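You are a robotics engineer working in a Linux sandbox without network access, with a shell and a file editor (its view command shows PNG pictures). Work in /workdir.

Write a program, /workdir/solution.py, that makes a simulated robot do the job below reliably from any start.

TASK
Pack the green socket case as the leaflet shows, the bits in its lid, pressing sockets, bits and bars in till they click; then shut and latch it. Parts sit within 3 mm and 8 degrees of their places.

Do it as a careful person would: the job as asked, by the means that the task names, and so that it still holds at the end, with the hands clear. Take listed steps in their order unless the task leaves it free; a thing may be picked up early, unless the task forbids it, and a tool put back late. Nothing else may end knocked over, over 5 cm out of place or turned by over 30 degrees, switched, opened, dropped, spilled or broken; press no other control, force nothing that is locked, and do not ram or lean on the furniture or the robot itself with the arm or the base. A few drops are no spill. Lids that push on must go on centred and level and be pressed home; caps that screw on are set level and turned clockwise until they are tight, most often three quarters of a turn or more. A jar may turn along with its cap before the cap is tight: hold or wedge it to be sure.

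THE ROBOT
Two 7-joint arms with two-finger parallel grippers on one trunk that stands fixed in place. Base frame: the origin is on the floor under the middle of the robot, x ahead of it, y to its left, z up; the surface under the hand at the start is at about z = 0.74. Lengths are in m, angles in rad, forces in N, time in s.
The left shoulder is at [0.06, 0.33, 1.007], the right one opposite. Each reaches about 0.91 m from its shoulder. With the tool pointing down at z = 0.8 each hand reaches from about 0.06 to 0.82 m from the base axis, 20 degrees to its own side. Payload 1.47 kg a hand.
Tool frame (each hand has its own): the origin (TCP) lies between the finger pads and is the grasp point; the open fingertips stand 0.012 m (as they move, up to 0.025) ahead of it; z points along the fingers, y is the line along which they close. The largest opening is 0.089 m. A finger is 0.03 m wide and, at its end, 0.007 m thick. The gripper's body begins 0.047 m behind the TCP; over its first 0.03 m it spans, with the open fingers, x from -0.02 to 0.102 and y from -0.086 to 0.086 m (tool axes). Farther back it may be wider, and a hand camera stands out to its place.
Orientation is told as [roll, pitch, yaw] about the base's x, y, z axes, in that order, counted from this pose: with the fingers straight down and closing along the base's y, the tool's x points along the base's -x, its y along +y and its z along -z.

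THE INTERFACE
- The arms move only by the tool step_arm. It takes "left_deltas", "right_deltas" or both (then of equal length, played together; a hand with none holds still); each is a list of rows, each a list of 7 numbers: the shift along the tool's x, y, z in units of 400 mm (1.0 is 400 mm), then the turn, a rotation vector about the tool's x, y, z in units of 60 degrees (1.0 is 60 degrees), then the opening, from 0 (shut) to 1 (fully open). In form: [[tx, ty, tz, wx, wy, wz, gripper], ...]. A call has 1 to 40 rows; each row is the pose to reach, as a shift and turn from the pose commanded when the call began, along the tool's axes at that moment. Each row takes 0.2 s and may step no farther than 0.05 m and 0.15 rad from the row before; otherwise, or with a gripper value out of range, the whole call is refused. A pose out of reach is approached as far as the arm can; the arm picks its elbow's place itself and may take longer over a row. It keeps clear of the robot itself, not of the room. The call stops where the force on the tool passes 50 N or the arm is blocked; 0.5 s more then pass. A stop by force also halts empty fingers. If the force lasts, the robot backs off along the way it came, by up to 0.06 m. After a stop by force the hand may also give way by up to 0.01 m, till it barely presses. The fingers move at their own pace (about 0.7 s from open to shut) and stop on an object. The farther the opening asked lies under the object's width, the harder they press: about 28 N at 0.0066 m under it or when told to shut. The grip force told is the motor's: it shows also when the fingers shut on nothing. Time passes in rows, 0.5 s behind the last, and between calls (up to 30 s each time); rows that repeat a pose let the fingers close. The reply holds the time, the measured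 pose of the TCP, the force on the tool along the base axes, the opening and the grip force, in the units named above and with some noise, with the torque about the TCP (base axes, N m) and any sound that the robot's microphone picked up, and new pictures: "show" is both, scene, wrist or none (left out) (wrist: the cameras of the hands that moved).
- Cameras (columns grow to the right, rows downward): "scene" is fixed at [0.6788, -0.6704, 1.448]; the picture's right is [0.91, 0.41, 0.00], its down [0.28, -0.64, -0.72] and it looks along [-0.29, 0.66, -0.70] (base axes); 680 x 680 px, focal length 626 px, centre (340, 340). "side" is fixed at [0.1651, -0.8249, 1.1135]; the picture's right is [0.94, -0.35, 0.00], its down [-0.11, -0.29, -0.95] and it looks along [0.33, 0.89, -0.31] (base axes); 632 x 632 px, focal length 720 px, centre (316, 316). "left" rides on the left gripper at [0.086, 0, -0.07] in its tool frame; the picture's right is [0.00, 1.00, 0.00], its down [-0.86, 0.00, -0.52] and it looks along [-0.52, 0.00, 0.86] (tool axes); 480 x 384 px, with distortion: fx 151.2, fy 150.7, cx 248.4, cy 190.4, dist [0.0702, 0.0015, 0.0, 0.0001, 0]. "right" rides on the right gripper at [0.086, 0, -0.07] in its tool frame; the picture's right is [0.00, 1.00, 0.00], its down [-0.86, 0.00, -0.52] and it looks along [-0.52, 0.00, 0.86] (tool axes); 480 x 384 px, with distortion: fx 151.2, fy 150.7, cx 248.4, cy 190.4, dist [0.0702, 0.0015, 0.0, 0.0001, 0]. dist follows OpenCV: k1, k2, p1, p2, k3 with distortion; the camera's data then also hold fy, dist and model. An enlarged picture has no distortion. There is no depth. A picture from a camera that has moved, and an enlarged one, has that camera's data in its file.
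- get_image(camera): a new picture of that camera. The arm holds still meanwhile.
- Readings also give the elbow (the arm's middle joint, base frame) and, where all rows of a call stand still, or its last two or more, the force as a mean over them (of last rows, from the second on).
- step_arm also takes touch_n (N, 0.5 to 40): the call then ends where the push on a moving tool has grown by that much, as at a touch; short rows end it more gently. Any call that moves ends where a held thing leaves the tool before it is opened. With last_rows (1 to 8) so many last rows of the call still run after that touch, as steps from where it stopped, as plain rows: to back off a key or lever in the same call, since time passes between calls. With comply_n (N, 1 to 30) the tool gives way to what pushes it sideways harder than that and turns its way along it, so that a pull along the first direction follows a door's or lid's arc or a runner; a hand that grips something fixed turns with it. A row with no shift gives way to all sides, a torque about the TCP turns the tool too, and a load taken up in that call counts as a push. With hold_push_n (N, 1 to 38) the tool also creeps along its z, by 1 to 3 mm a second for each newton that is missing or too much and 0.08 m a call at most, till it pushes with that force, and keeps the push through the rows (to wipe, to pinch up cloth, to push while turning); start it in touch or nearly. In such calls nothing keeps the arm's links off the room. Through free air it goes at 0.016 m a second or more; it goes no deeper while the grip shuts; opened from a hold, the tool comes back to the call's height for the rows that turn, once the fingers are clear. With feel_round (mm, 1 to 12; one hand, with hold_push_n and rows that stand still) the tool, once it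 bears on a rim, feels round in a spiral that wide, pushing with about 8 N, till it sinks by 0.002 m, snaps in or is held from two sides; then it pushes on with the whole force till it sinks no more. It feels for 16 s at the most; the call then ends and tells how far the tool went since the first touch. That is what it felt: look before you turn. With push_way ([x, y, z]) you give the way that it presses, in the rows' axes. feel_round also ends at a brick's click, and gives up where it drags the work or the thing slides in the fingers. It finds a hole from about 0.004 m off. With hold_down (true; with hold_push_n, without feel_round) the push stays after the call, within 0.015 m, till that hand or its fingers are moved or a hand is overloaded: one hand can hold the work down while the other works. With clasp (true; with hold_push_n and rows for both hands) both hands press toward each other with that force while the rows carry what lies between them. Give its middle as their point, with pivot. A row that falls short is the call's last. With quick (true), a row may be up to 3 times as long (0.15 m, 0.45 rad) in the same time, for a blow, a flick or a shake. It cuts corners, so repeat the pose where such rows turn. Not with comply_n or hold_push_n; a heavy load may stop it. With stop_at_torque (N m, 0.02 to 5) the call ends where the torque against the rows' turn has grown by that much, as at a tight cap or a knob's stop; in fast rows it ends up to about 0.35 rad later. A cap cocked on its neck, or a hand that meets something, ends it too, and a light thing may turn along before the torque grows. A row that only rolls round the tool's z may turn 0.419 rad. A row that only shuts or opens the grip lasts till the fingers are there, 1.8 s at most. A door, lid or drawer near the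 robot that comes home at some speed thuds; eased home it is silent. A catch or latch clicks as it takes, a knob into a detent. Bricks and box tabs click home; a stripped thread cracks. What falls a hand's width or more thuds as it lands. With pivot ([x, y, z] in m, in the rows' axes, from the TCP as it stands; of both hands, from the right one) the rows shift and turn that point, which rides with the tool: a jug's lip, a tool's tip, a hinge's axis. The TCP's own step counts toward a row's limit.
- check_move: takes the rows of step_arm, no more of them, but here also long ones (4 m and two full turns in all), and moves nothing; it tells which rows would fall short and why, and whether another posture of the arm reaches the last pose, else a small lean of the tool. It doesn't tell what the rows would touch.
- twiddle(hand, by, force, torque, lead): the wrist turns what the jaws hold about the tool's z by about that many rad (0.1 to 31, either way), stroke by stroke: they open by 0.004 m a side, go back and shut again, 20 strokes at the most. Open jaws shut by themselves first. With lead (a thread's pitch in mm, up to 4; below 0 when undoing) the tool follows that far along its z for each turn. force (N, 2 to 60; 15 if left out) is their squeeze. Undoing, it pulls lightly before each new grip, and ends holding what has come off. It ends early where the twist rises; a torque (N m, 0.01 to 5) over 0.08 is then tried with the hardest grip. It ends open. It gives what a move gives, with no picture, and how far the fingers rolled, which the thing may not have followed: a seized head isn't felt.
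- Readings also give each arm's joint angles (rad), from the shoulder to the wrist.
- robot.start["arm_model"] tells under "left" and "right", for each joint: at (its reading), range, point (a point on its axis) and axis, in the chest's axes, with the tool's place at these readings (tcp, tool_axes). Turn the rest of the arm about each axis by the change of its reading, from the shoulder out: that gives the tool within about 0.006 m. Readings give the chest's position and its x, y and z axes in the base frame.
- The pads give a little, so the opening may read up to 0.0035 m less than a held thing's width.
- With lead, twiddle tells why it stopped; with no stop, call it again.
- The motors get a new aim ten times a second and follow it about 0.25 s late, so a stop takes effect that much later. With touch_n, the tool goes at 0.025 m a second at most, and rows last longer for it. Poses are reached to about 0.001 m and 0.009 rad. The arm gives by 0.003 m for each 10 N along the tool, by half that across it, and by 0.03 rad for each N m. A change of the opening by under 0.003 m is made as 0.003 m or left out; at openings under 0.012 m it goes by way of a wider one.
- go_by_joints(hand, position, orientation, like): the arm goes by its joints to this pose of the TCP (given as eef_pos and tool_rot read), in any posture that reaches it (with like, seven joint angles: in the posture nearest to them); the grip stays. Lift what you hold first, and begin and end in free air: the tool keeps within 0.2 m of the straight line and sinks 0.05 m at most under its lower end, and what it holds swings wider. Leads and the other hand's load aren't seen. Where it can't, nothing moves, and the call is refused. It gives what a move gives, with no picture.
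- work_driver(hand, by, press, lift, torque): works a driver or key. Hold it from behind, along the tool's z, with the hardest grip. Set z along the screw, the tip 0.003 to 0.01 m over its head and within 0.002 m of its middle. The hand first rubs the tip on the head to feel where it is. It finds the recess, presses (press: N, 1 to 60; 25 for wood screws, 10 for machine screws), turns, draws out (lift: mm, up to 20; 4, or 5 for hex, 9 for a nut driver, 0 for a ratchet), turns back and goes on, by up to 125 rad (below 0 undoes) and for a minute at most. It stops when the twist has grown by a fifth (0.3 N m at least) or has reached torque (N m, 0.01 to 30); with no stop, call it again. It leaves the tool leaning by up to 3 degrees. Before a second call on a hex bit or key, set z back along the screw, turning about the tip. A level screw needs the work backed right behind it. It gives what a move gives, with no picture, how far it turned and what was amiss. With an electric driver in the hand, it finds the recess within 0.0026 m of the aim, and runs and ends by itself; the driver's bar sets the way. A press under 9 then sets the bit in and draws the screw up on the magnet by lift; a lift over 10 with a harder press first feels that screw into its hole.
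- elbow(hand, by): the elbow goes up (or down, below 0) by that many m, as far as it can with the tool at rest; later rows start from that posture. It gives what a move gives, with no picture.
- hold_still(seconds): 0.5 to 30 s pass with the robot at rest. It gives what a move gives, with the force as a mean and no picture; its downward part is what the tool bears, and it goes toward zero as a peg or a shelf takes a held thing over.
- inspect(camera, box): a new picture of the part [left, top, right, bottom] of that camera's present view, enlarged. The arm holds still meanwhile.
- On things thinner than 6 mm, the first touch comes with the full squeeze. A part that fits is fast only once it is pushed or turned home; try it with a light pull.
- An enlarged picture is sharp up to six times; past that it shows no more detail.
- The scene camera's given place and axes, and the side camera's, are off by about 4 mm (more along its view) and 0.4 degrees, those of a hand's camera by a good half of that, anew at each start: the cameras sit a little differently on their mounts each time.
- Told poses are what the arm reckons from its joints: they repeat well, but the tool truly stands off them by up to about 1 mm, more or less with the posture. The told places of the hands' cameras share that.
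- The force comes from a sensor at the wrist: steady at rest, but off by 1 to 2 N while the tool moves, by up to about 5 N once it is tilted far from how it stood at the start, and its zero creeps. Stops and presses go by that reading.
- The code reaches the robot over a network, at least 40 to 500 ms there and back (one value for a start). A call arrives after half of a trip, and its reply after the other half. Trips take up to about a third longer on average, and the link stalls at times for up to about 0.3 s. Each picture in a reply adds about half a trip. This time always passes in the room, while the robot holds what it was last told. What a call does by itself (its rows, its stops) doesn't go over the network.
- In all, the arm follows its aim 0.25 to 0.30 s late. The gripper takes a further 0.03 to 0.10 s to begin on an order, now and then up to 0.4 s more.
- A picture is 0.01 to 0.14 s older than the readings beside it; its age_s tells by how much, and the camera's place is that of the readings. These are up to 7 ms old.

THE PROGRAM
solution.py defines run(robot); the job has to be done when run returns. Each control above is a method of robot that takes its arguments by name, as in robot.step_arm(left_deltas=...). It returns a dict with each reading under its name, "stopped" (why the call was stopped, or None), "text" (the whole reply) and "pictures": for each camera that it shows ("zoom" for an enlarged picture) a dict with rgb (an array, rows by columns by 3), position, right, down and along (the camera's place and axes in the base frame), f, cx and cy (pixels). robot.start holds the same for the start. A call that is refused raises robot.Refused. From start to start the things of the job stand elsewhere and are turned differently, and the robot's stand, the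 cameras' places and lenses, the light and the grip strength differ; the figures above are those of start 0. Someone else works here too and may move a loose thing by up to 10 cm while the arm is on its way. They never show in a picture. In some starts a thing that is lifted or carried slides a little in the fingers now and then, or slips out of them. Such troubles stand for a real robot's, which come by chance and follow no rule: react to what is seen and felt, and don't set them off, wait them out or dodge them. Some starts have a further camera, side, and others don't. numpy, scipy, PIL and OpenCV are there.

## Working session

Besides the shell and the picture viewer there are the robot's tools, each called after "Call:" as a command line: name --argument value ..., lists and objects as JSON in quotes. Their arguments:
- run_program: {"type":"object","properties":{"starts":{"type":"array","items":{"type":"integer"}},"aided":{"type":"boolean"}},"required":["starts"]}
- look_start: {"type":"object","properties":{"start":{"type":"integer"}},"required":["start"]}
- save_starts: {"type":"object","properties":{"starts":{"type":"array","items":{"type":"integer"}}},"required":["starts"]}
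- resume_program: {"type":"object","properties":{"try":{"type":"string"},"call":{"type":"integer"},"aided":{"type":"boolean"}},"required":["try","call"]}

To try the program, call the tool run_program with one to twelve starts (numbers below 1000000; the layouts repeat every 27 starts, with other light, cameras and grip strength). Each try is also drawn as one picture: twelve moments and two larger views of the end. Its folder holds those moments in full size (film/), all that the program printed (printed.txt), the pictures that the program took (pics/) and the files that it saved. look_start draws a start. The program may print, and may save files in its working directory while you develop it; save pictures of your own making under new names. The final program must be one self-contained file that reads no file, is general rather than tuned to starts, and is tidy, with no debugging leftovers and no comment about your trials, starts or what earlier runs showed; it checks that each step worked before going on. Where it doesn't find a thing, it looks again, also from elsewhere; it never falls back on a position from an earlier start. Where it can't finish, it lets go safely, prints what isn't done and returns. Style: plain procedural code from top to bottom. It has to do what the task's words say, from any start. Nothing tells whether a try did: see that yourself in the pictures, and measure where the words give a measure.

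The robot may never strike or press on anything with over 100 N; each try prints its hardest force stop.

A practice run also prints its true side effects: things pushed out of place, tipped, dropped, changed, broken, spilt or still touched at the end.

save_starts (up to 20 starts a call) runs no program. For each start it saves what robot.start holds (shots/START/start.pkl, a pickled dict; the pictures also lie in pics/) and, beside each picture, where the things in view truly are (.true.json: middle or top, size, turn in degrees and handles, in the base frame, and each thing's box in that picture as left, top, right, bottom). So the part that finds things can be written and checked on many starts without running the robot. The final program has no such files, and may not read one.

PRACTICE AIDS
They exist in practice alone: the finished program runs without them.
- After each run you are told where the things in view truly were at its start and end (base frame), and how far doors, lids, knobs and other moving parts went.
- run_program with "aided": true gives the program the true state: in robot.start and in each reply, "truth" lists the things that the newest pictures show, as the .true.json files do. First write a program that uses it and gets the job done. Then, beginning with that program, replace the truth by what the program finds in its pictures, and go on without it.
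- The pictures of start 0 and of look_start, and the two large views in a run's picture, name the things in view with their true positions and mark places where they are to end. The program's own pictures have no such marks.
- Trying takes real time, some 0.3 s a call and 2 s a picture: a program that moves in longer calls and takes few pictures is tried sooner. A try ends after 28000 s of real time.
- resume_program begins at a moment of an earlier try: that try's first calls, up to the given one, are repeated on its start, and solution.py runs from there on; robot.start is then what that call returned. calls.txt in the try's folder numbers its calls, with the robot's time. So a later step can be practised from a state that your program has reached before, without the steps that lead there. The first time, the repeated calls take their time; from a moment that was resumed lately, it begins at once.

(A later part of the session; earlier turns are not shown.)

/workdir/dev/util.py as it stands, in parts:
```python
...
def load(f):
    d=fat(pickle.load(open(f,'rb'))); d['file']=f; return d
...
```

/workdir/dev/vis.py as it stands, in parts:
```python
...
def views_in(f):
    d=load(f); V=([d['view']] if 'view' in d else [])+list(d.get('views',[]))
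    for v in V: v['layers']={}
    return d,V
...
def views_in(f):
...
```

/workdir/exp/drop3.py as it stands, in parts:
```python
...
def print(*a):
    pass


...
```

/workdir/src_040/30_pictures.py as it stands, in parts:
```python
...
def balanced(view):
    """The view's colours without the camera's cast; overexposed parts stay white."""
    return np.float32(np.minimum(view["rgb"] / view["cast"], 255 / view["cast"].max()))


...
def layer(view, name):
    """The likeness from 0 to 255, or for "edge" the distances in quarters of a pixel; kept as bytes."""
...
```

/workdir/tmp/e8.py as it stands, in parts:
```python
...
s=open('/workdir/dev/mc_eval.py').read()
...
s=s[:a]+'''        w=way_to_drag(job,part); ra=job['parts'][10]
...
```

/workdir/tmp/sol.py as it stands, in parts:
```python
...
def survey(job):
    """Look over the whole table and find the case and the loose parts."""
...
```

View /workdir/runs/042_start323/film.png

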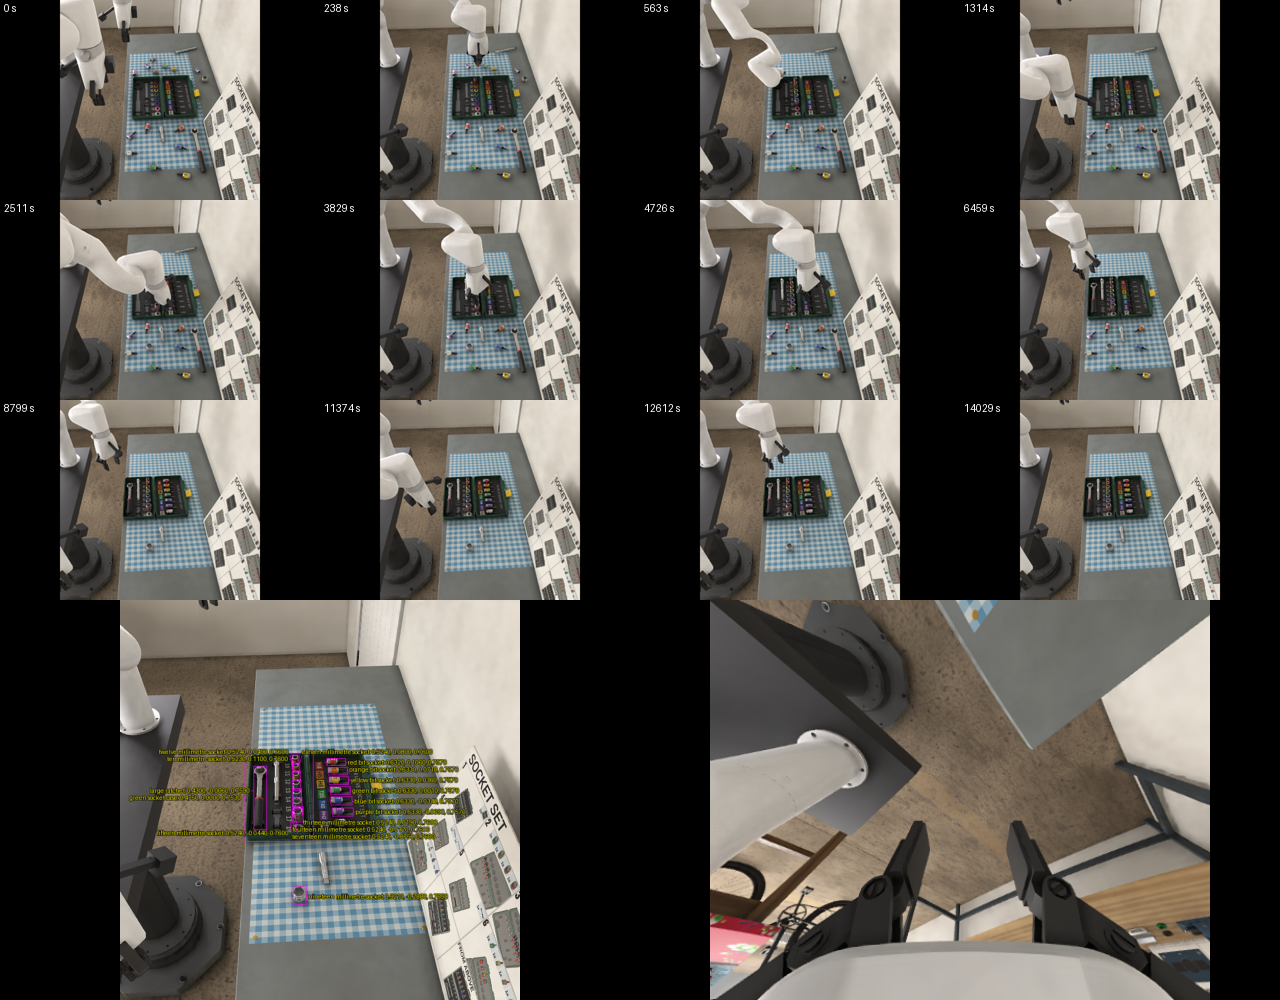

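```bash
cd /workdir && sed -n 1,36p src/30_pictures.py | tail -34; sed -n 64,136p src/30_pictures.py; cat > dev/p14.py <<'E'
import sys; sys.path.insert(0,'/workdir/dev')
from p5 import *
f=sorted(glob.glob('/workdir/runs/042_start323/d*survey.pkl'))[0]
d=pickle.load(open(f,'rb')); V=d['views']
d,V=views_in(f) if 'view' in d else (d,V)
print(V[0]['cast'],V[14]['cast'])
rows=[]
for v in (V[3],V[14]):
    v['layers']={}
    rows.append(np.hstack([v['rgb'],np.uint8(np.clip(balanced(v),0,255))]+[np.dstack([layer(v,n)]*3) for n in ('busy',)]))
rows.append(np.hstack([cv2.imread('/workdir/runs/042_start323/pics/000_%s.png'%h)[...,::-1] for h in ('left','right','right')]))
cv2.imwrite('/workdir/tmp/s1.png',np.vstack(rows)[...,::-1])
E
timeout 100 python3 dev/p14.py
```

```text
# ---------------------------------------------------------------- pictures

# Two mixes of red, green and blue in which the checks of the tablecloth cancel out.
UNCHECKED = np.array([[-0.548, 0.458, 1.090], [-0.624, 1.619, -0.995]], np.float32)
# Middle of the hue and its half width in degrees, and the least saturation.
HUES = {"red": (3, 8, 0.42), "orange": (21, 8, 0.50), "yellow": (50, 11, 0.42), "green": (133, 21, 0.28),
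        "blue": (227, 10, 0.3), "purple": (275, 16, 0.30), "pink": (339, 12, 0.22),
        "shell": (146, 18, 0.20), "cloth": (204, 12, 0.12), "floor": (28, 12, 0.16)}
LAYERS = ["edge", *HUES, "white", "dark", "chrome", "busy"]
EDGE_BINS = 8


def camera_pose(picture):
    pose = shift(*picture["position"])
    axes = np.stack([picture["right"], picture["down"], picture["along"]], 1)
    pose[:3, :3] = Rotation.from_matrix(axes).as_matrix()
    return pose


def colour_cast(picture):
    """How the camera shows grey things, as red, green and blue relative to green."""
    colours = np.float32(cv2.blur(np.asarray(picture["rgb"]), (4, 4))[::4, ::4]).reshape(-1, 3)
    colours = colours[(colours.max(1) < 245) & (colours.min(1) > 30)]
    shares, cast = colours / colours[:, 1:2], np.ones(3, np.float32)
    for tinted in (0.4, 0.25, 0.15):
        cast = np.median([cast, *shares[np.ptp(shares / cast, axis=1) < tinted]], axis=0)
    return cast


def ring(centre, radius, count=12):
    angles = np.arange(count) * 2 * np.pi / count
    return np.asarray(centre) + radius * np.stack([np.cos(angles), np.sin(angles), 0 * angles], 1)




def ramp(value, low, high):
    return np.clip((value - low) / (high - low), 0, 1)


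def balanced(view):
    """The view's colours without the camera's cast; overexposed parts stay white."""
    return np.float32(np.minimum(view["rgb"] / view["cast"], 255 / view["cast"].max()))


def develop(view):
    """Colours, and edges other than those of the cloth's pattern."""
    soft = cv2.GaussianBlur(balanced(view), (0, 0), 1.0)
    mixes = soft @ UNCHECKED.T
    level = cv2.GaussianBlur(soft.max(2), (0, 0), 3) + 25
    slopes = np.stack([cv2.Sobel(mixes, -1, 1, 0), cv2.Sobel(mixes, -1, 0, 1)], -1)
    strength = norm(slopes)
    slope = np.where(strength[..., :1] > strength[..., 1:], slopes[:, :, 0], slopes[:, :, 1]) / level[..., None]
    across, down = (np.ascontiguousarray(1000 * part, np.int16) for part in np.moveaxis(slope, 2, 0))
    view["layers"].update(hsv=np.float16(cv2.cvtColor(soft, cv2.COLOR_RGB2HSV)), plain=np.float16(mixes[..., 0]),
                          direction=np.float16(np.arctan2(slope[..., 0], -slope[..., 1])),
                          lines=cv2.Canny(across, down, 170, 300, L2gradient=True) > 0)


def likeness(view, name):
    """How well each pixel fits the name, from 0 to 1."""
    layers = view["layers"]
    hue, saturation, value = np.float32(np.moveaxis(layers["hsv"], 2, 0))
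    if name == "white":
        return ramp(saturation, 0.3, 0.2) * (1 - likeness(view, "dark"))
    if name == "dark":
        brightest = cv2.blur(cv2.dilate(value, np.ones((61, 61), np.uint8)), (61, 61))
        return ramp(value / np.maximum(brightest, 1), 0.55, 0.35)
    if name == "chrome":
        return ramp(saturation, 0.3, 0.2) * ramp(value / (np.percentile(value, 25) + 5), 1.5, 2.0)
    if name == "busy":
        plain = np.uint8(np.clip(layers["plain"], 0, 255))
        ground = cv2.medianBlur(plain, 101)
        contrast = cv2.blur(cv2.absdiff(plain, ground) / (np.float32(ground) + 20), (9, 9))
        texture = cv2.blur(np.float32(layers["lines"]), (31, 31))
        return ramp(contrast, 0.04, 0.12) * ramp(texture, 0.04, 0.07) * (1 - likeness(view, "cloth"))
    middle, half, least = HUES[name]
    off = np.abs((hue - middle + 180) % 360 - 180)
    return ramp(off, half + 2, half - 2) * ramp(saturation, least - 0.06, least + 0.06) * ramp(value, 20, 35)


def edge_distances(view):
    """For each direction, how many pixels each pixel lies from the nearest edge that runs that way."""
    lines, direction = view["layers"]["lines"], np.float32(view["layers"]["direction"])
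    near = [np.abs(wrap(2 * direction - 2 * np.pi * i / EDGE_BINS)) < 48 * DEG for i in range(EDGE_BINS)]
    return np.stack([cv2.distanceTransform(np.uint8(~(lines & chosen)), cv2.DIST_L2, 5) for chosen in near])


def layer(view, name):
    """The likeness from 0 to 255, or for "edge" the distances in quarters of a pixel; kept as bytes."""
    layers = view["layers"]
    if not layers:
        develop(view)
    if name not in layers:
        values = 4 * np.minimum(edge_distances(view), 63) if name == "edge" else 255 * likeness(view, name)
        layers[name] = np.uint8(values + 0.5)
    return layers[name]


def clear_pixels(view, solids):
    """The pixels that none of the solids, given by their corners, cover."""
    clear = np.zeros(view["rgb"].shape[:2], np.uint8)
    clear[3:-3, 3:-3] = 1
    for corners in solids:
        hull = cv2.convexHull(np.int32(np.clip(project(view, corners)[0], -9000, 9000)))
        cv2.fillConvexPoly(clear, hull, 0)
    return clear > 0
[1.   1.   0.97] [1.19 1.   0.82]Traceback (most recent call last):
  File "/workdir/dev/p14.py", line 10, in <module>
    rows.append(np.hstack([v['rgb'],np.uint8(np.clip(balanced(v),0,255))]+[np.dstack([layer(v,n)]*3) for n in ('busy',)]))
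                                                     ~~~~~~~~^^^
  File "/workdir/tmp/sol.py", line 295, in balanced
    return np.float32(np.minimum(view["rgb"] / view["cast"], 255 / view["cast"].max()))
                                 ~~~~~~~~~~~~^~~~~~~~~~~~~~
TypeError: ufunc 'divide' not supported for the input types, and the inputs could not be safely coerced to any supported types according to the casting rule ''safe''
```

View /workdir/tmp/s1.png

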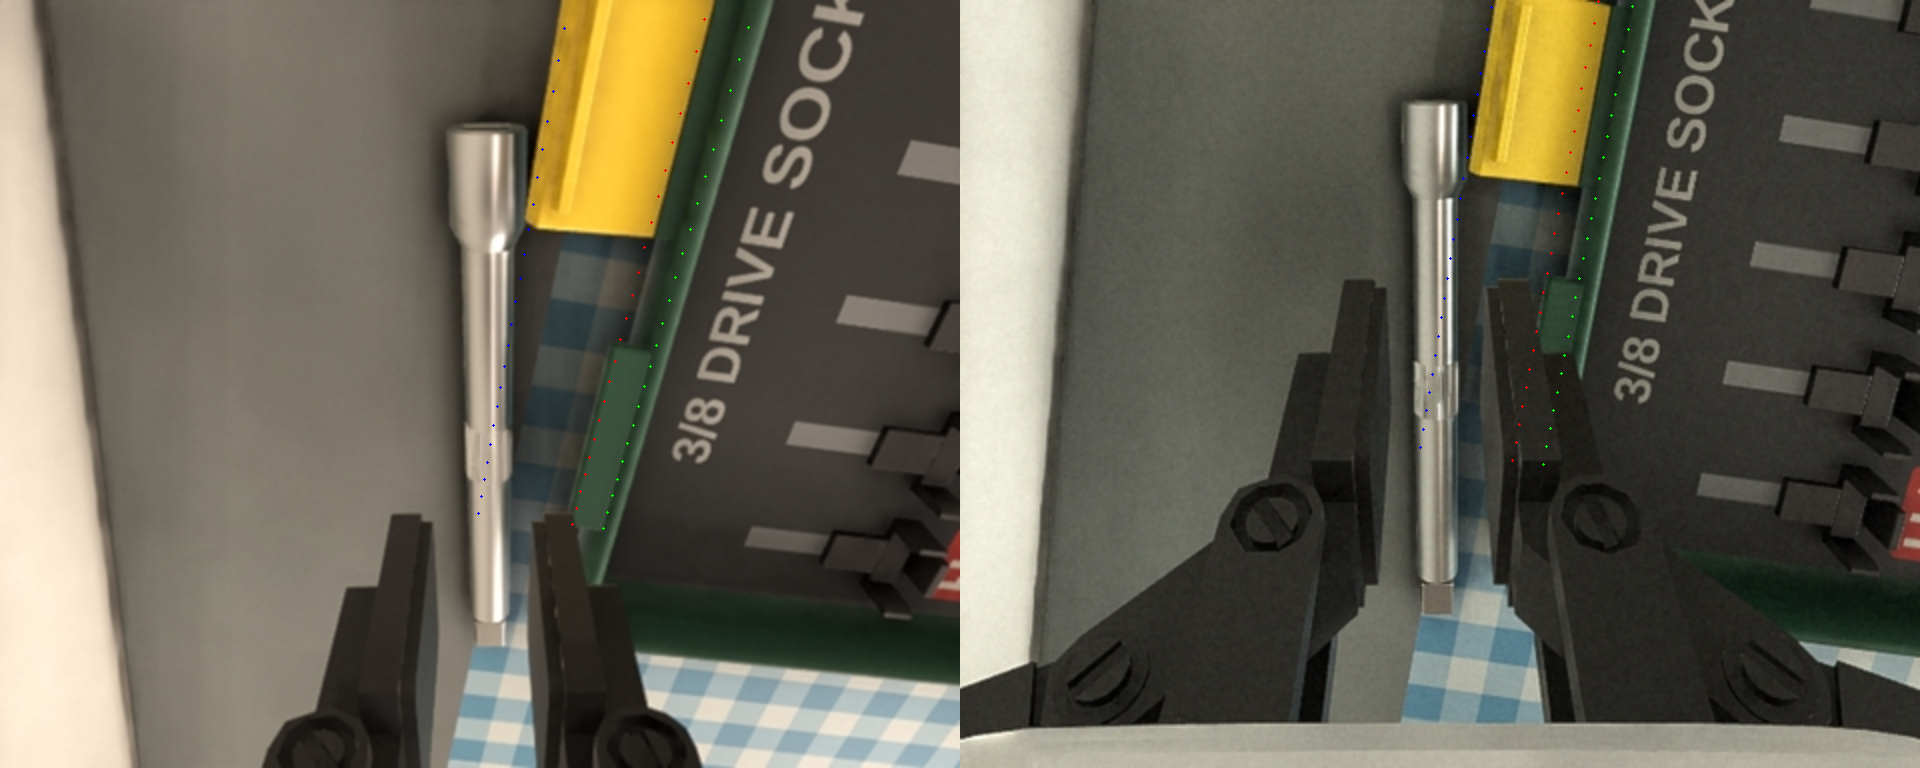

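```bash
cd /workdir; cat src/30_pictures.py; cat src/90_main.py; wc -l src/*.py
```

```text
# ---------------------------------------------------------------- pictures

# Two mixes of red, green and blue in which the checks of the tablecloth cancel out.
UNCHECKED = np.array([[-0.548, 0.458, 1.090], [-0.624, 1.619, -0.995]], np.float32)
# Middle of the hue and its half width in degrees, and the least saturation.
HUES = {"red": (3, 8, 0.42), "orange": (21, 8, 0.50), "yellow": (50, 11, 0.42), "green": (133, 21, 0.28),
        "blue": (227, 10, 0.3), "purple": (275, 16, 0.30), "pink": (339, 12, 0.22),
        "shell": (146, 18, 0.20), "cloth": (204, 12, 0.12), "floor": (28, 12, 0.16)}
LAYERS = ["edge", *HUES, "white", "dark", "chrome", "busy"]
EDGE_BINS = 8


def camera_pose(picture):
    pose = shift(*picture["position"])
    axes = np.stack([picture["right"], picture["down"], picture["along"]], 1)
    pose[:3, :3] = Rotation.from_matrix(axes).as_matrix()
    return pose


def colour_cast(picture):
    """How the camera shows grey things, as red, green and blue relative to green."""
    colours = np.float32(cv2.blur(np.asarray(picture["rgb"]), (4, 4))[::4, ::4]).reshape(-1, 3)
    colours = colours[(colours.max(1) < 245) & (colours.min(1) > 30)]
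    shares, cast = colours / colours[:, 1:2], np.ones(3, np.float32)
    for tinted in (0.4, 0.25, 0.15):
        cast = np.median([cast, *shares[np.ptp(shares / cast, axis=1) < tinted]], axis=0)
    return cast


def ring(centre, radius, count=12):
    angles = np.arange(count) * 2 * np.pi / count
    return np.asarray(centre) + radius * np.stack([np.cos(angles), np.sin(angles), 0 * angles], 1)


def photograph(job, hand, points):
    """An enlarged picture of the points, taken by the hand's camera."""
    arm = job[hand]
    lens = arm["lens"]
    seen = apply(inverse(arm["pose"] @ arm["mount"]), points)
    flat = np.clip(seen[:, :2] / np.maximum(seen[:, 2:], 0.02), -2, 2)
    square = (flat ** 2).sum(1, keepdims=True)
    flat *= 1 + lens["dist"][0] * square + lens["dist"][1] * square ** 2
    pixels = flat * [lens["f"], lens["fy"]] + [lens["cx"], lens["cy"]]
    size = np.array(lens["rgb"].shape[1::-1])
    half = size / 2 * np.clip((np.ptp(pixels, axis=0) / size).max(), 1 / 6, 0.8)
    middle = np.clip((pixels.min(0) + pixels.max(0)) / 2, half, size - half)
    box = [int(round(side)) for side in (*(middle - half), *(middle + half))]
    reply = job["robot"].inspect(camera=hand, box=box)
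    listen(job, reply)
    picture = reply["pictures"]["zoom"]
    arm["pose"] = camera_pose(picture) @ inverse(arm["mount"])
    return {"rgb": np.asarray(picture["rgb"]), "f": picture["f"], "centre": np.array([picture["cx"], picture["cy"]]),
            "camera": shift(*arm["pose"][:3, :3] @ arm["mount_error"]) @ camera_pose(picture),
            "tool": arm["pose"], "width": arm["width"], "cast": arm["cast"], "layers": {}}


def project(view, points):
    """Pixel places and depths of the points."""
    seen = (points - view["camera"][:3, 3]) @ view["camera"][:3, :3]
    depth = np.maximum(seen[..., 2], 0.01)
    return seen[..., :2] * (view["f"] / depth)[..., None] + (view["centre"] - 0.5), depth


def ramp(value, low, high):
    return np.clip((value - low) / (high - low), 0, 1)


def balanced(view):
    """The view's colours without the camera's cast; overexposed parts stay white."""
    return np.float32(np.minimum(view["rgb"] / view["cast"], 255 / view["cast"].max()))


def develop(view):
    """Colours, and edges other than those of the cloth's pattern."""
    soft = cv2.GaussianBlur(balanced(view), (0, 0), 1.0)
    mixes = soft @ UNCHECKED.T
    level = cv2.GaussianBlur(soft.max(2), (0, 0), 3) + 25
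    slopes = np.stack([cv2.Sobel(mixes, -1, 1, 0), cv2.Sobel(mixes, -1, 0, 1)], -1)
    strength = norm(slopes)
    slope = np.where(strength[..., :1] > strength[..., 1:], slopes[:, :, 0], slopes[:, :, 1]) / level[..., None]
    across, down = (np.ascontiguousarray(1000 * part, np.int16) for part in np.moveaxis(slope, 2, 0))
    view["layers"].update(hsv=np.float16(cv2.cvtColor(soft, cv2.COLOR_RGB2HSV)), plain=np.float16(mixes[..., 0]),
                          direction=np.float16(np.arctan2(slope[..., 0], -slope[..., 1])),
                          lines=cv2.Canny(across, down, 170, 300, L2gradient=True) > 0)


def likeness(view, name):
    """How well each pixel fits the name, from 0 to 1."""
    layers = view["layers"]
    hue, saturation, value = np.float32(np.moveaxis(layers["hsv"], 2, 0))
    if name == "white":
        return ramp(saturation, 0.3, 0.2) * (1 - likeness(view, "dark"))
    if name == "dark":
        brightest = cv2.blur(cv2.dilate(value, np.ones((61, 61), np.uint8)), (61, 61))
        return ramp(value / np.maximum(brightest, 1), 0.55, 0.35)
    if name == "chrome":
        return ramp(saturation, 0.3, 0.2) * ramp(value / (np.percentile(value, 25) + 5), 1.5, 2.0)
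    if name == "busy":
        plain = np.uint8(np.clip(layers["plain"], 0, 255))
        ground = cv2.medianBlur(plain, 101)
        contrast = cv2.blur(cv2.absdiff(plain, ground) / (np.float32(ground) + 20), (9, 9))
        texture = cv2.blur(np.float32(layers["lines"]), (31, 31))
        return ramp(contrast, 0.04, 0.12) * ramp(texture, 0.04, 0.07) * (1 - likeness(view, "cloth"))
    middle, half, least = HUES[name]
    off = np.abs((hue - middle + 180) % 360 - 180)
    return ramp(off, half + 2, half - 2) * ramp(saturation, least - 0.06, least + 0.06) * ramp(value, 20, 35)


def edge_distances(view):
    """For each direction, how many pixels each pixel lies from the nearest edge that runs that way."""
    lines, direction = view["layers"]["lines"], np.float32(view["layers"]["direction"])
    near = [np.abs(wrap(2 * direction - 2 * np.pi * i / EDGE_BINS)) < 48 * DEG for i in range(EDGE_BINS)]
    return np.stack([cv2.distanceTransform(np.uint8(~(lines & chosen)), cv2.DIST_L2, 5) for chosen in near])


def layer(view, name):
    """The likeness from 0 to 255, or for "edge" the distances in quarters of a pixel; kept as bytes."""
    layers = view["layers"]
    if not layers:
        develop(view)
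    if name not in layers:
        values = 4 * np.minimum(edge_distances(view), 63) if name == "edge" else 255 * likeness(view, name)
        layers[name] = np.uint8(values + 0.5)
    return layers[name]


def clear_pixels(view, solids):
    """The pixels that none of the solids, given by their corners, cover."""
    clear = np.zeros(view["rgb"].shape[:2], np.uint8)
    clear[3:-3, 3:-3] = 1
    for corners in solids:
        hull = cv2.convexHull(np.int32(np.clip(project(view, corners)[0], -9000, 9000)))
        cv2.fillConvexPoly(clear, hull, 0)
    return clear > 0


# ---------------------------------------------------------------- the job

def begin(robot):
    start = robot.start
    chest = shift(*start["chest position"])
    chest[:3, :3] = np.transpose(start["chest axes"])
    job = {"robot": robot, "parts": leaflet_parts(), "surveys": 0, "stale": True, "clicked": False,
           "shut": False, "latched": False}
    for hand in HANDS:
        job[hand] = {"chest": chest, "part": None, "parked": False, "mount_error": np.zeros(3), "mount errors": [],
                     "model": {key: np.array(value, float) for key, value in start["arm_model"][hand].items()}}
    note_readings(job, start)
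    for hand in HANDS:
        arm, lens = job[hand], start["pictures"][hand]
        arm.update(aim=arm["pose"], opening=min(arm["width"], FULL_OPENING), lens=lens, cast=colour_cast(lens),
                   mount=inverse(arm["pose"]) @ camera_pose(lens))
    return job


def pack(job, part):
    """Bring one part into its seat, looking again after each setback."""
    setbacks, part["not at"], part["failed grips"], part["drags"] = 0, [], [], []
    for _ in range(24):
        if part["seated"] or setbacks == 7:
            break
        checkpoint(job)  #dev
        try:
            if job["stale"] or part["pose"] is None:
                survey(job)
                if part["pose"] is None or part["score"] < 0.55:
                    search_case(job, part)
            if part["pose"] is None:
                raise Setback(f"the {part['name']} is not in view")
            make_room(job, part)
            way = next_move(job, part)
            log("--- move", part["name"], way["hand"], fmt(yaw_and_lean(way["tool"])[1], 1 / DEG, 0), "cost %.1f room %.1f open %.0f/%.0f" % (way["cost"], way["room"] / MM, way["opening"] / MM, way["width"] / MM), "seat" if way["rest"] is None else fmt(way["rest"][:3, 3]))  #dev
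            if take(job, part, way):
                if way["rest"] is None:
                    seat_part(job, way["hand"], way["goal"])
                else:
                    put_down(job, way["hand"], way)
        except (Setback, job["robot"].Refused) as setback:
            print(f"Setback with the {part['name']}: {setback}")
            log("!!!!!", setback)  #dev
            setbacks += 1
            for hand in HANDS:
                free_hand(job, hand)


def check_packing(job):
    """Look whether the ratchet, which no clip holds, still lies in its seat."""
    ratchet, hand = the_ratchet(job), hand_by(job, job["case"])
    fly(job, hand, camera_over(job[hand], apply(job["case"], (0.01, 0, 0)), 0.15, heading(job["case"][:, 0])), 0.02)
    [lies_in_seat(job, hand, part) for part in job["parts"]]  #dev
    if not lies_in_seat(job, hand, ratchet):
        ratchet["seated"], ratchet["pose"] = False, None
        pack(job, ratchet)
    if not ratchet["seated"]:
        raise Setback("the ratchet has left its seat")


def close_case(job):
    """Shut and latch the case, looking again after each setback."""
    for _ in range(7):
        if job["latched"]:
            break
        checkpoint(job)  #dev
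        try:
            if job["stale"]:
                survey(job)
            if job["shut"]:
                sight_shut_case(job, other(latch_stance(job)[0]))
            else:
                check_packing(job)
                draw_case(job, lid_in_reach)
                shut_lid(job)
            checkpoint(job)  #dev
            latch(job)
        except (Setback, job["robot"].Refused) as setback:
            print(f"Setback with the lid: {setback}")
            log("!!!!!", setback)  #dev
            job["stale"] = True
            for hand in HANDS:
                back_away(job, hand)


def run(robot):
    robot = Counting(robot)  #dev
    job = begin(robot)
    for part in job["parts"] * 3:
        pack(job, part)
    if all(part["seated"] for part in job["parts"]):
        close_case(job)
    for hand in HANDS:
        try:
            park(job, hand)
        except (Setback, robot.Refused) as setback:
            print(f"The {hand} hand is lifted but not parked: {setback}")
    left_out = [part["name"] for part in job["parts"] if not part["seated"]]
    if left_out:
        print("Not done: the case is still open, and these are not packed:", ", ".join(left_out))
    elif not job["latched"]:
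        print("Not done: the case is packed but not", "latched." if job["shut"] else "shut.")
    else:
        print("The case is packed, shut and latched.")
    92 src/10_geometry.py
   131 src/20_arm.py
   136 src/30_pictures.py
   120 src/35_fit.py
   225 src/40_things.py
   299 src/45_finding.py
   265 src/50_clear.py
   241 src/55_looking.py
   193 src/60_planning.py
   275 src/70_handling.py
   191 src/75_seating.py
   213 src/80_closing.py
   107 src/90_main.py
  2488 total
```

```bash
cd /workdir; cat src/55_looking.py; ls runs | tail -30
```

```text
# ---------------------------------------------------------------- looking

def calibrate(job, hand):
    """Find how the camera sits on its mount from where it sees the fingers."""
    arm = job[hand]
    view = photograph(job, hand, apply(arm["pose"], box_corners((-16, -42, 0), (16, 42, 28))))
    fingers, score = fit([view], finger_model(view["width"]), [view["tool"]] * 8, (3, 3, 3, 0, 0, 0), view["tool"])
    if score > 0.55:
        arm["mount errors"].append(arm["mount_error"] - (inverse(view["tool"]) @ fingers)[:3, 3])
        arm["mount_error"] = np.mean(arm["mount errors"], axis=0)
    log("calibrate", hand, fmt(arm["mount_error"]), "%.2f" % score)  #dev


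def place_case(job, pose):
    job["case"] = pose
    for part in job["parts"]:
        if part["seated"]:
            part["pose"] = pose @ part["seat"]


def camera_over(arm, point, height, yaw):
    """The pose of the tool, that high over the table, that has the camera straight over the point."""
    tool = tool_pose((0, 0, TABLE + height), yaw, (0, 10 * DEG))
    return shift(*(point[:2] - (tool @ arm["mount"])[:2, 3])) @ tool


def look_round(job):
    """Pictures of the whole table, from other places each time."""
    aside = [(0, 0), (0.05, -0.05), (-0.06, 0.04)][job["surveys"] % 3]
    job["surveys"] += 1
    views = []
    for hand in HANDS:
        arm, side = job[hand], side_of(hand)
        park(job, other(hand))
        for y in (0.14 * side, 0.42 * side):
            fly(job, hand, camera_over(arm, (0.52 + aside[0], y + side * aside[1]), 0.28, side * 90 * DEG), 0.06)
            for tile in itertools.product((0.33, 0.55, 0.77), (y - 0.07, y + 0.07), [TABLE]):
                views.append(photograph(job, hand, tile + box_corners((-125, -85, 0), (125, 85, 0))))
            before = arm["mount_error"]
            calibrate(job, hand)
            for view in views[-6:]:
                view["camera"][:3, 3] += view["tool"][:3, :3] @ (arm["mount_error"] - before)
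    return views


def look_behind_lid(job):
    """Pictures of the strip of table that the open lid hides from the front."""
    hand, case = hand_by(job, job["case"]), job["case"]
    stations = [[camera_over(job[hand], apply(case, (x, 0, 0)), 0.16, yaw * DEG * side_of(hand))]
                for x in np.arange(0.28, 0.1, -0.02) for yaw in (135, 90, 170)]
    fly(job, hand, first_easy(job, hand, stations)[0], 0.06)
    return [photograph(job, hand, ring(apply(case, (0.25, y, 0)), 0.09)) for y in (0.07, -0.07)]


def survey(job):
    """Look over the whole table and find the case and the loose parts."""
    views = look_round(job)
    if "room" not in job:
        job["room"] = find_room(views)
    case = find_case(job, views)
    job["shut"] = case is None
    if case is None and all(part["seated"] for part in job["parts"]):
        case = find_shut_case(views)
    if case is None:
        raise Setback("the case is not in view")
    place_case(job, case)
    if not job["shut"]:
        views += look_behind_lid(job)
        dump(job, "survey", views=views, truth=job["robot"].truth)  #dev
        find_parts(job, views)
    job["stale"] = False
    log("survey", fmt(case[:3, 3]), [part["name"] for part in job["parts"] if part["pose"] is None])  #dev


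def held_solids(arm):
    return [part_solid(arm["part"], arm["pose"] @ arm["hold"], 3)] if arm["part"] else []


def measure_case(job, hand, spot, points):
    """Fit the open case round a spot of it to a picture of those of its points; tells whether it fits."""
    view = photograph(job, hand, apply(job["case"], points))
    model = placed(case_model(job["parts"]), inverse(shift(*spot)))
    hinge = apply(job["case"], box_corners((70, -136, 5), (86, 136, 27)))
    hidden = [hinge, *held_solids(job[hand]), *finger_solids(view)]
    guess = shift(z=TABLE - job["case"][2, 3]) @ job["case"] @ shift(*spot)
    pose, score = fit([view], model, [guess] * 4, (2, 2, 0.7, 0, 0, 0.7), hidden=hidden, rounds=10)
    log("case", fmt((pose - guess)[:3, 3]), "%.1f deg %.2f" % (rotation_vector(pose @ inverse(guess))[2] / DEG, score))  #dev
    dump(job, "case", view=view, name="case", pose=pose @ shift(*-np.asarray(spot)), score=score, hidden=hidden)  #dev
    if score > 0.46:
        place_case(job, pose @ inverse(shift(*spot)))
    return score > 0.46


def track_case(job, hand, spot, radius):
    """Measure the open case anew: close by, failing that as a whole, failing that after a search."""
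    close_by = np.vstack([ring(spot, radius), ring((0.1, spot[1], 0), 0.025)])
    whole = ring((0.08, 0.5 * spot[1], 0), 0.15)
    if measure_case(job, hand, spot, close_by) or measure_case(job, hand, spot, whole):
        return
    job["stale"] = True
    around = [photograph(job, hand, ring(point, 0.13)) for point in ring(apply(job["case"], (0.1, 0, 0)), 0.11, 4)]
    found = find_case(job, around, held_solids(job[hand]))
    if found is not None:
        place_case(job, found)
    if found is None or not measure_case(job, hand, spot, whole):
        raise Setback("the case is not where it was")


def shows_other_colour(job, view, part, pose):
    """Whether the band at that pose clearly has the colour of another part of about the same shape."""
    model = part["model"]
    on_band = model[(model[:, 10] == LAYERS.index(part["colour"])) & (model[:, 11] > 0)]
    points, _, shown, _ = aspect(view, clear_pixels(view, finger_solids(view)), on_band, pose[None])
    if shown.sum() < 8:
        return False
    pixels = pixel_index(view, project(view, apply(pose, points[shown]))[0])
    hue, saturation, _ = np.float32(layer(view, "hsv").reshape(-1, 3)[pixels]).T
    off = {name: np.where(saturation > 0.25, np.abs((hue - middle + 180) % 360 - 180), 180)
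           for name, (middle, _, _) in HUES.items()}
    off["white"] = np.full(len(hue), 25 if part["colour"] == "white" or saturation.max() < 0.2 else 180)
    alike = [each for each in job["parts"]
             if each["kind"] == part["kind"] and abs(each["width"] - part["width"]) < 4 * MM]
    return any(np.mean(off[each["colour"]] + 10 < np.minimum(off[part["colour"]], 45)) > 0.35 for each in alike)


def forget_place(part):
    part["not at"].append(part["pose"][:3, 3])
    part["pose"] = None


def look_closely(job, hand, points):
    """Two pictures of the points from above, one from either side."""
    arm, middle, views = job[hand], np.mean(points, axis=0), []
    stations = [camera_over(arm, middle, 0.11, yaw_and_lean(arm["aim"])[0])]
    stations += [camera_over(arm, middle - (back, 0, 0), 0.11, yaw * DEG * side_of(hand))
                 for back in (0, 0.03, 0.06, 0.1) for yaw in (90, 135, -135, -90)]
    for tool in first_easy(job, hand, [[each @ shift(y=0.04), each @ shift(y=-0.04)] for each in stations]):
        travel(job, hand, tool)
        views.append(photograph(job, hand, points))
    return views


def shows_other_shape(job, views, part, pose, score):
    """Whether another loose part of the same colour clearly matches better at that pose."""
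    for rival in job["parts"] if 0.4 < score < 0.6 else ():
        if rival is not part and rival["colour"] == part["colour"] and not rival["seated"]:
            rival_pose, rival_score = fit_on_table(job, views, rival, colour_spot(part, pose))
            if rival_score > score + 0.1 and runs_through(part_blocks([{**part, "pose": pose}]), rival, rival_pose):
                return True
    return False


def identified(job, views, part, fits):
    """The best of the fits that does not turn out to be another part."""
    return best_of([(pose, score) for pose, score in fits
                    if not any(shows_other_colour(job, view, part, pose) for view in views)
                    and not shows_other_shape(job, views, part, pose, score)], fits[0][0][:3, 3])


def examine(job, hand, part, otherwise=None):
    """Measure a loose part anew from two places above it, and the case too if it lies in that.

    otherwise is a second pose at which to look for it."""
    point = colour_spot(part, part["pose"])
    views, outside = look_closely(job, hand, part_solid(part, part["pose"], 22)), off_case(job["case"], point)
    if outside < 0:
        spot = apply(inverse(job["case"]), point) * (1, 1, 0)
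        measure_case(job, hand, spot, ring(spot, 0.08))
    fits = [fit_on_table(job, views, part, point) if outside > -0.005 else best_of([], point)]
    if outside < part["length"] / 2 and fits[0][1] < 0.55:
        pose, score = fit_aloft(job, views, part, point, 0.012 + part["length"] / 8)
        fits += [(pose, score)] if score > fits[0][1] + 0.1 else []
    pose, score = identified(job, views, part, fits)
    log("sight", part["name"], fmt((pose - part["pose"])[:3, 3]), "%.1f deg %.2f close" % (skew(pose, part["pose"]) / DEG, score), fmt((inverse(job["case"]) @ pose)[:3, 3]), fmt((inverse(job["case"]) @ pose)[:3, 0], 1, 2))  #dev
    dump(job, "sight", view=views[0], views=views[1:], name=part["name"], pose=pose, score=score, guess=part["pose"], case=job["case"], truth=job["robot"].truth)  #dev
    if score > 0.45:
        part["pose"] = pose
    elif otherwise is not None:
        part["pose"] = otherwise
        examine(job, hand, part)
    else:
        forget_place(part)
        raise Setback(f"the {part['name']} is not where it was")


def sight_part(job, hand, part):
    """Measure a loose part anew from where the hand is, or from above if it does not show well from there."""
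    over, pose, score = job[hand]["aim"], part["pose"], 0
    end_on = abs(unit((over @ job[hand]["mount"] - pose)[:3, 3]) @ pose[:3, 0]) > np.cos(20 * DEG)
    if not end_on and not is_aloft(part, pose):
        views = [photograph(job, hand, part_solid(part, pose, 22))]
        pose, score = identified(job, views, part, [fit_on_table(job, views, part, colour_spot(part, pose))])
        log("sight", part["name"], fmt((pose - part["pose"])[:3, 3]), "%.1f deg %.2f" % (skew(pose, part["pose"]) / DEG, score))  #dev
        dump(job, "sight", view=views[0], views=views[1:], name=part["name"], pose=pose, score=score, guess=part["pose"], case=job["case"], truth=job["robot"].truth)  #dev
    if score > 0.52:
        part["pose"] = pose
    else:
        examine(job, hand, part)
        travel(job, hand, over)


def search_case(job, part):
    """Look for a part in the case from close by, patch by patch, beginning where it was last."""
    hand, case, pitch = hand_by(job, job["case"]), job["case"], max(0.062, 0.6 * part["length"])
    last = (case @ part["seat"])[:3, 3] if part["last at"] is None else part["last at"]
    xs, ys = (np.linspace(low, high, 2 * round((high - low) / pitch) + 1)[1::2]
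              for low, high in [(-0.08, 0.236), (-0.14, 0.14)])
    patches = sorted(apply(case, list(itertools.product(xs, ys, [0.02]))), key=lambda point: norm(point - last))
    best = 0.5 if part["pose"] is None else 0.55
    for point in patches:
        views = look_closely(job, hand, ring(point, 0.7 * pitch + part["length"] / 2))
        pose, score = identified(job, views, part, [fit_aloft(job, views, part, point, 0.62 * pitch)])
        log("search", part["name"], fmt(apply(inverse(case), point), n=0), fmt(apply(inverse(case), pose[:3, 3]), n=0), "%.2f" % score)  #dev
        dump(job, "search", view=views[0], views=views[1:], name=part["name"], pose=pose, score=score, guess=shift(*point), case=case, truth=job["robot"].truth)  #dev
        score -= mistrust(part, pose) * (0.3 if score > 0.57 else 1)
        if score > best:
            part["pose"], best = pose, score
        if best > 0.6:
            break


def sight_held(job, hand):
    """Measure how the part sits between the fingers."""
    arm = job[hand]
    part = arm["part"]
    view = photograph(job, hand, part_solid(part, arm["pose"] @ arm["hold"], 10))
    hidden = finger_solids(view) if part["kind"] in ("bar", "ratchet") else ()
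    model, guess = model_in_hand(part), view["tool"] @ arm["hold"]
    pose, score = fit([view], model, [guess] * 4, (1.5, 0.3, 0.3, 0.3, 1, 1), view["tool"], hidden)
    if gap(pose, guess)[0] > 1.5 * MM or score < 0.6:
        spread = (4, 0.3, 1 if part["name"] == "long bar" else 4, 0.3, 8, 1)
        slid, better = fit([view], model, [guess] * 24, spread, view["tool"], hidden, 16)
        if better > score + 0.04 + 0.1 * skew(slid, guess):
            pose, score = slid, better
    log("held", part["name"], fmt((inverse(view["tool"]) @ pose - arm["hold"])[:3, 3]), "%.1f deg %.2f" % (skew(pose, guess) / DEG, score))  #dev
    dump(job, "held", view=view, name=part["name"], pose=pose, score=score)  #dev
    if score < 0.4:
        raise Setback(f"the {part['name']} does not sit in the fingers as it should")
    arm["hold"] = inverse(view["tool"]) @ pose
039_start11
039_start15
039_start19
039_start8
040_start311
040_start312
040_start313
040_start314
040_start315
040_start316
040_start317
040_start318
040_start319
040_start320
041_start314
041_start315
041_start341
041_start342
042_start321
042_start322
042_start323
042_start324
042_start325
042_start326
042_start327
042_start328
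042_start329
042_start330
042_start331
042_start333
```

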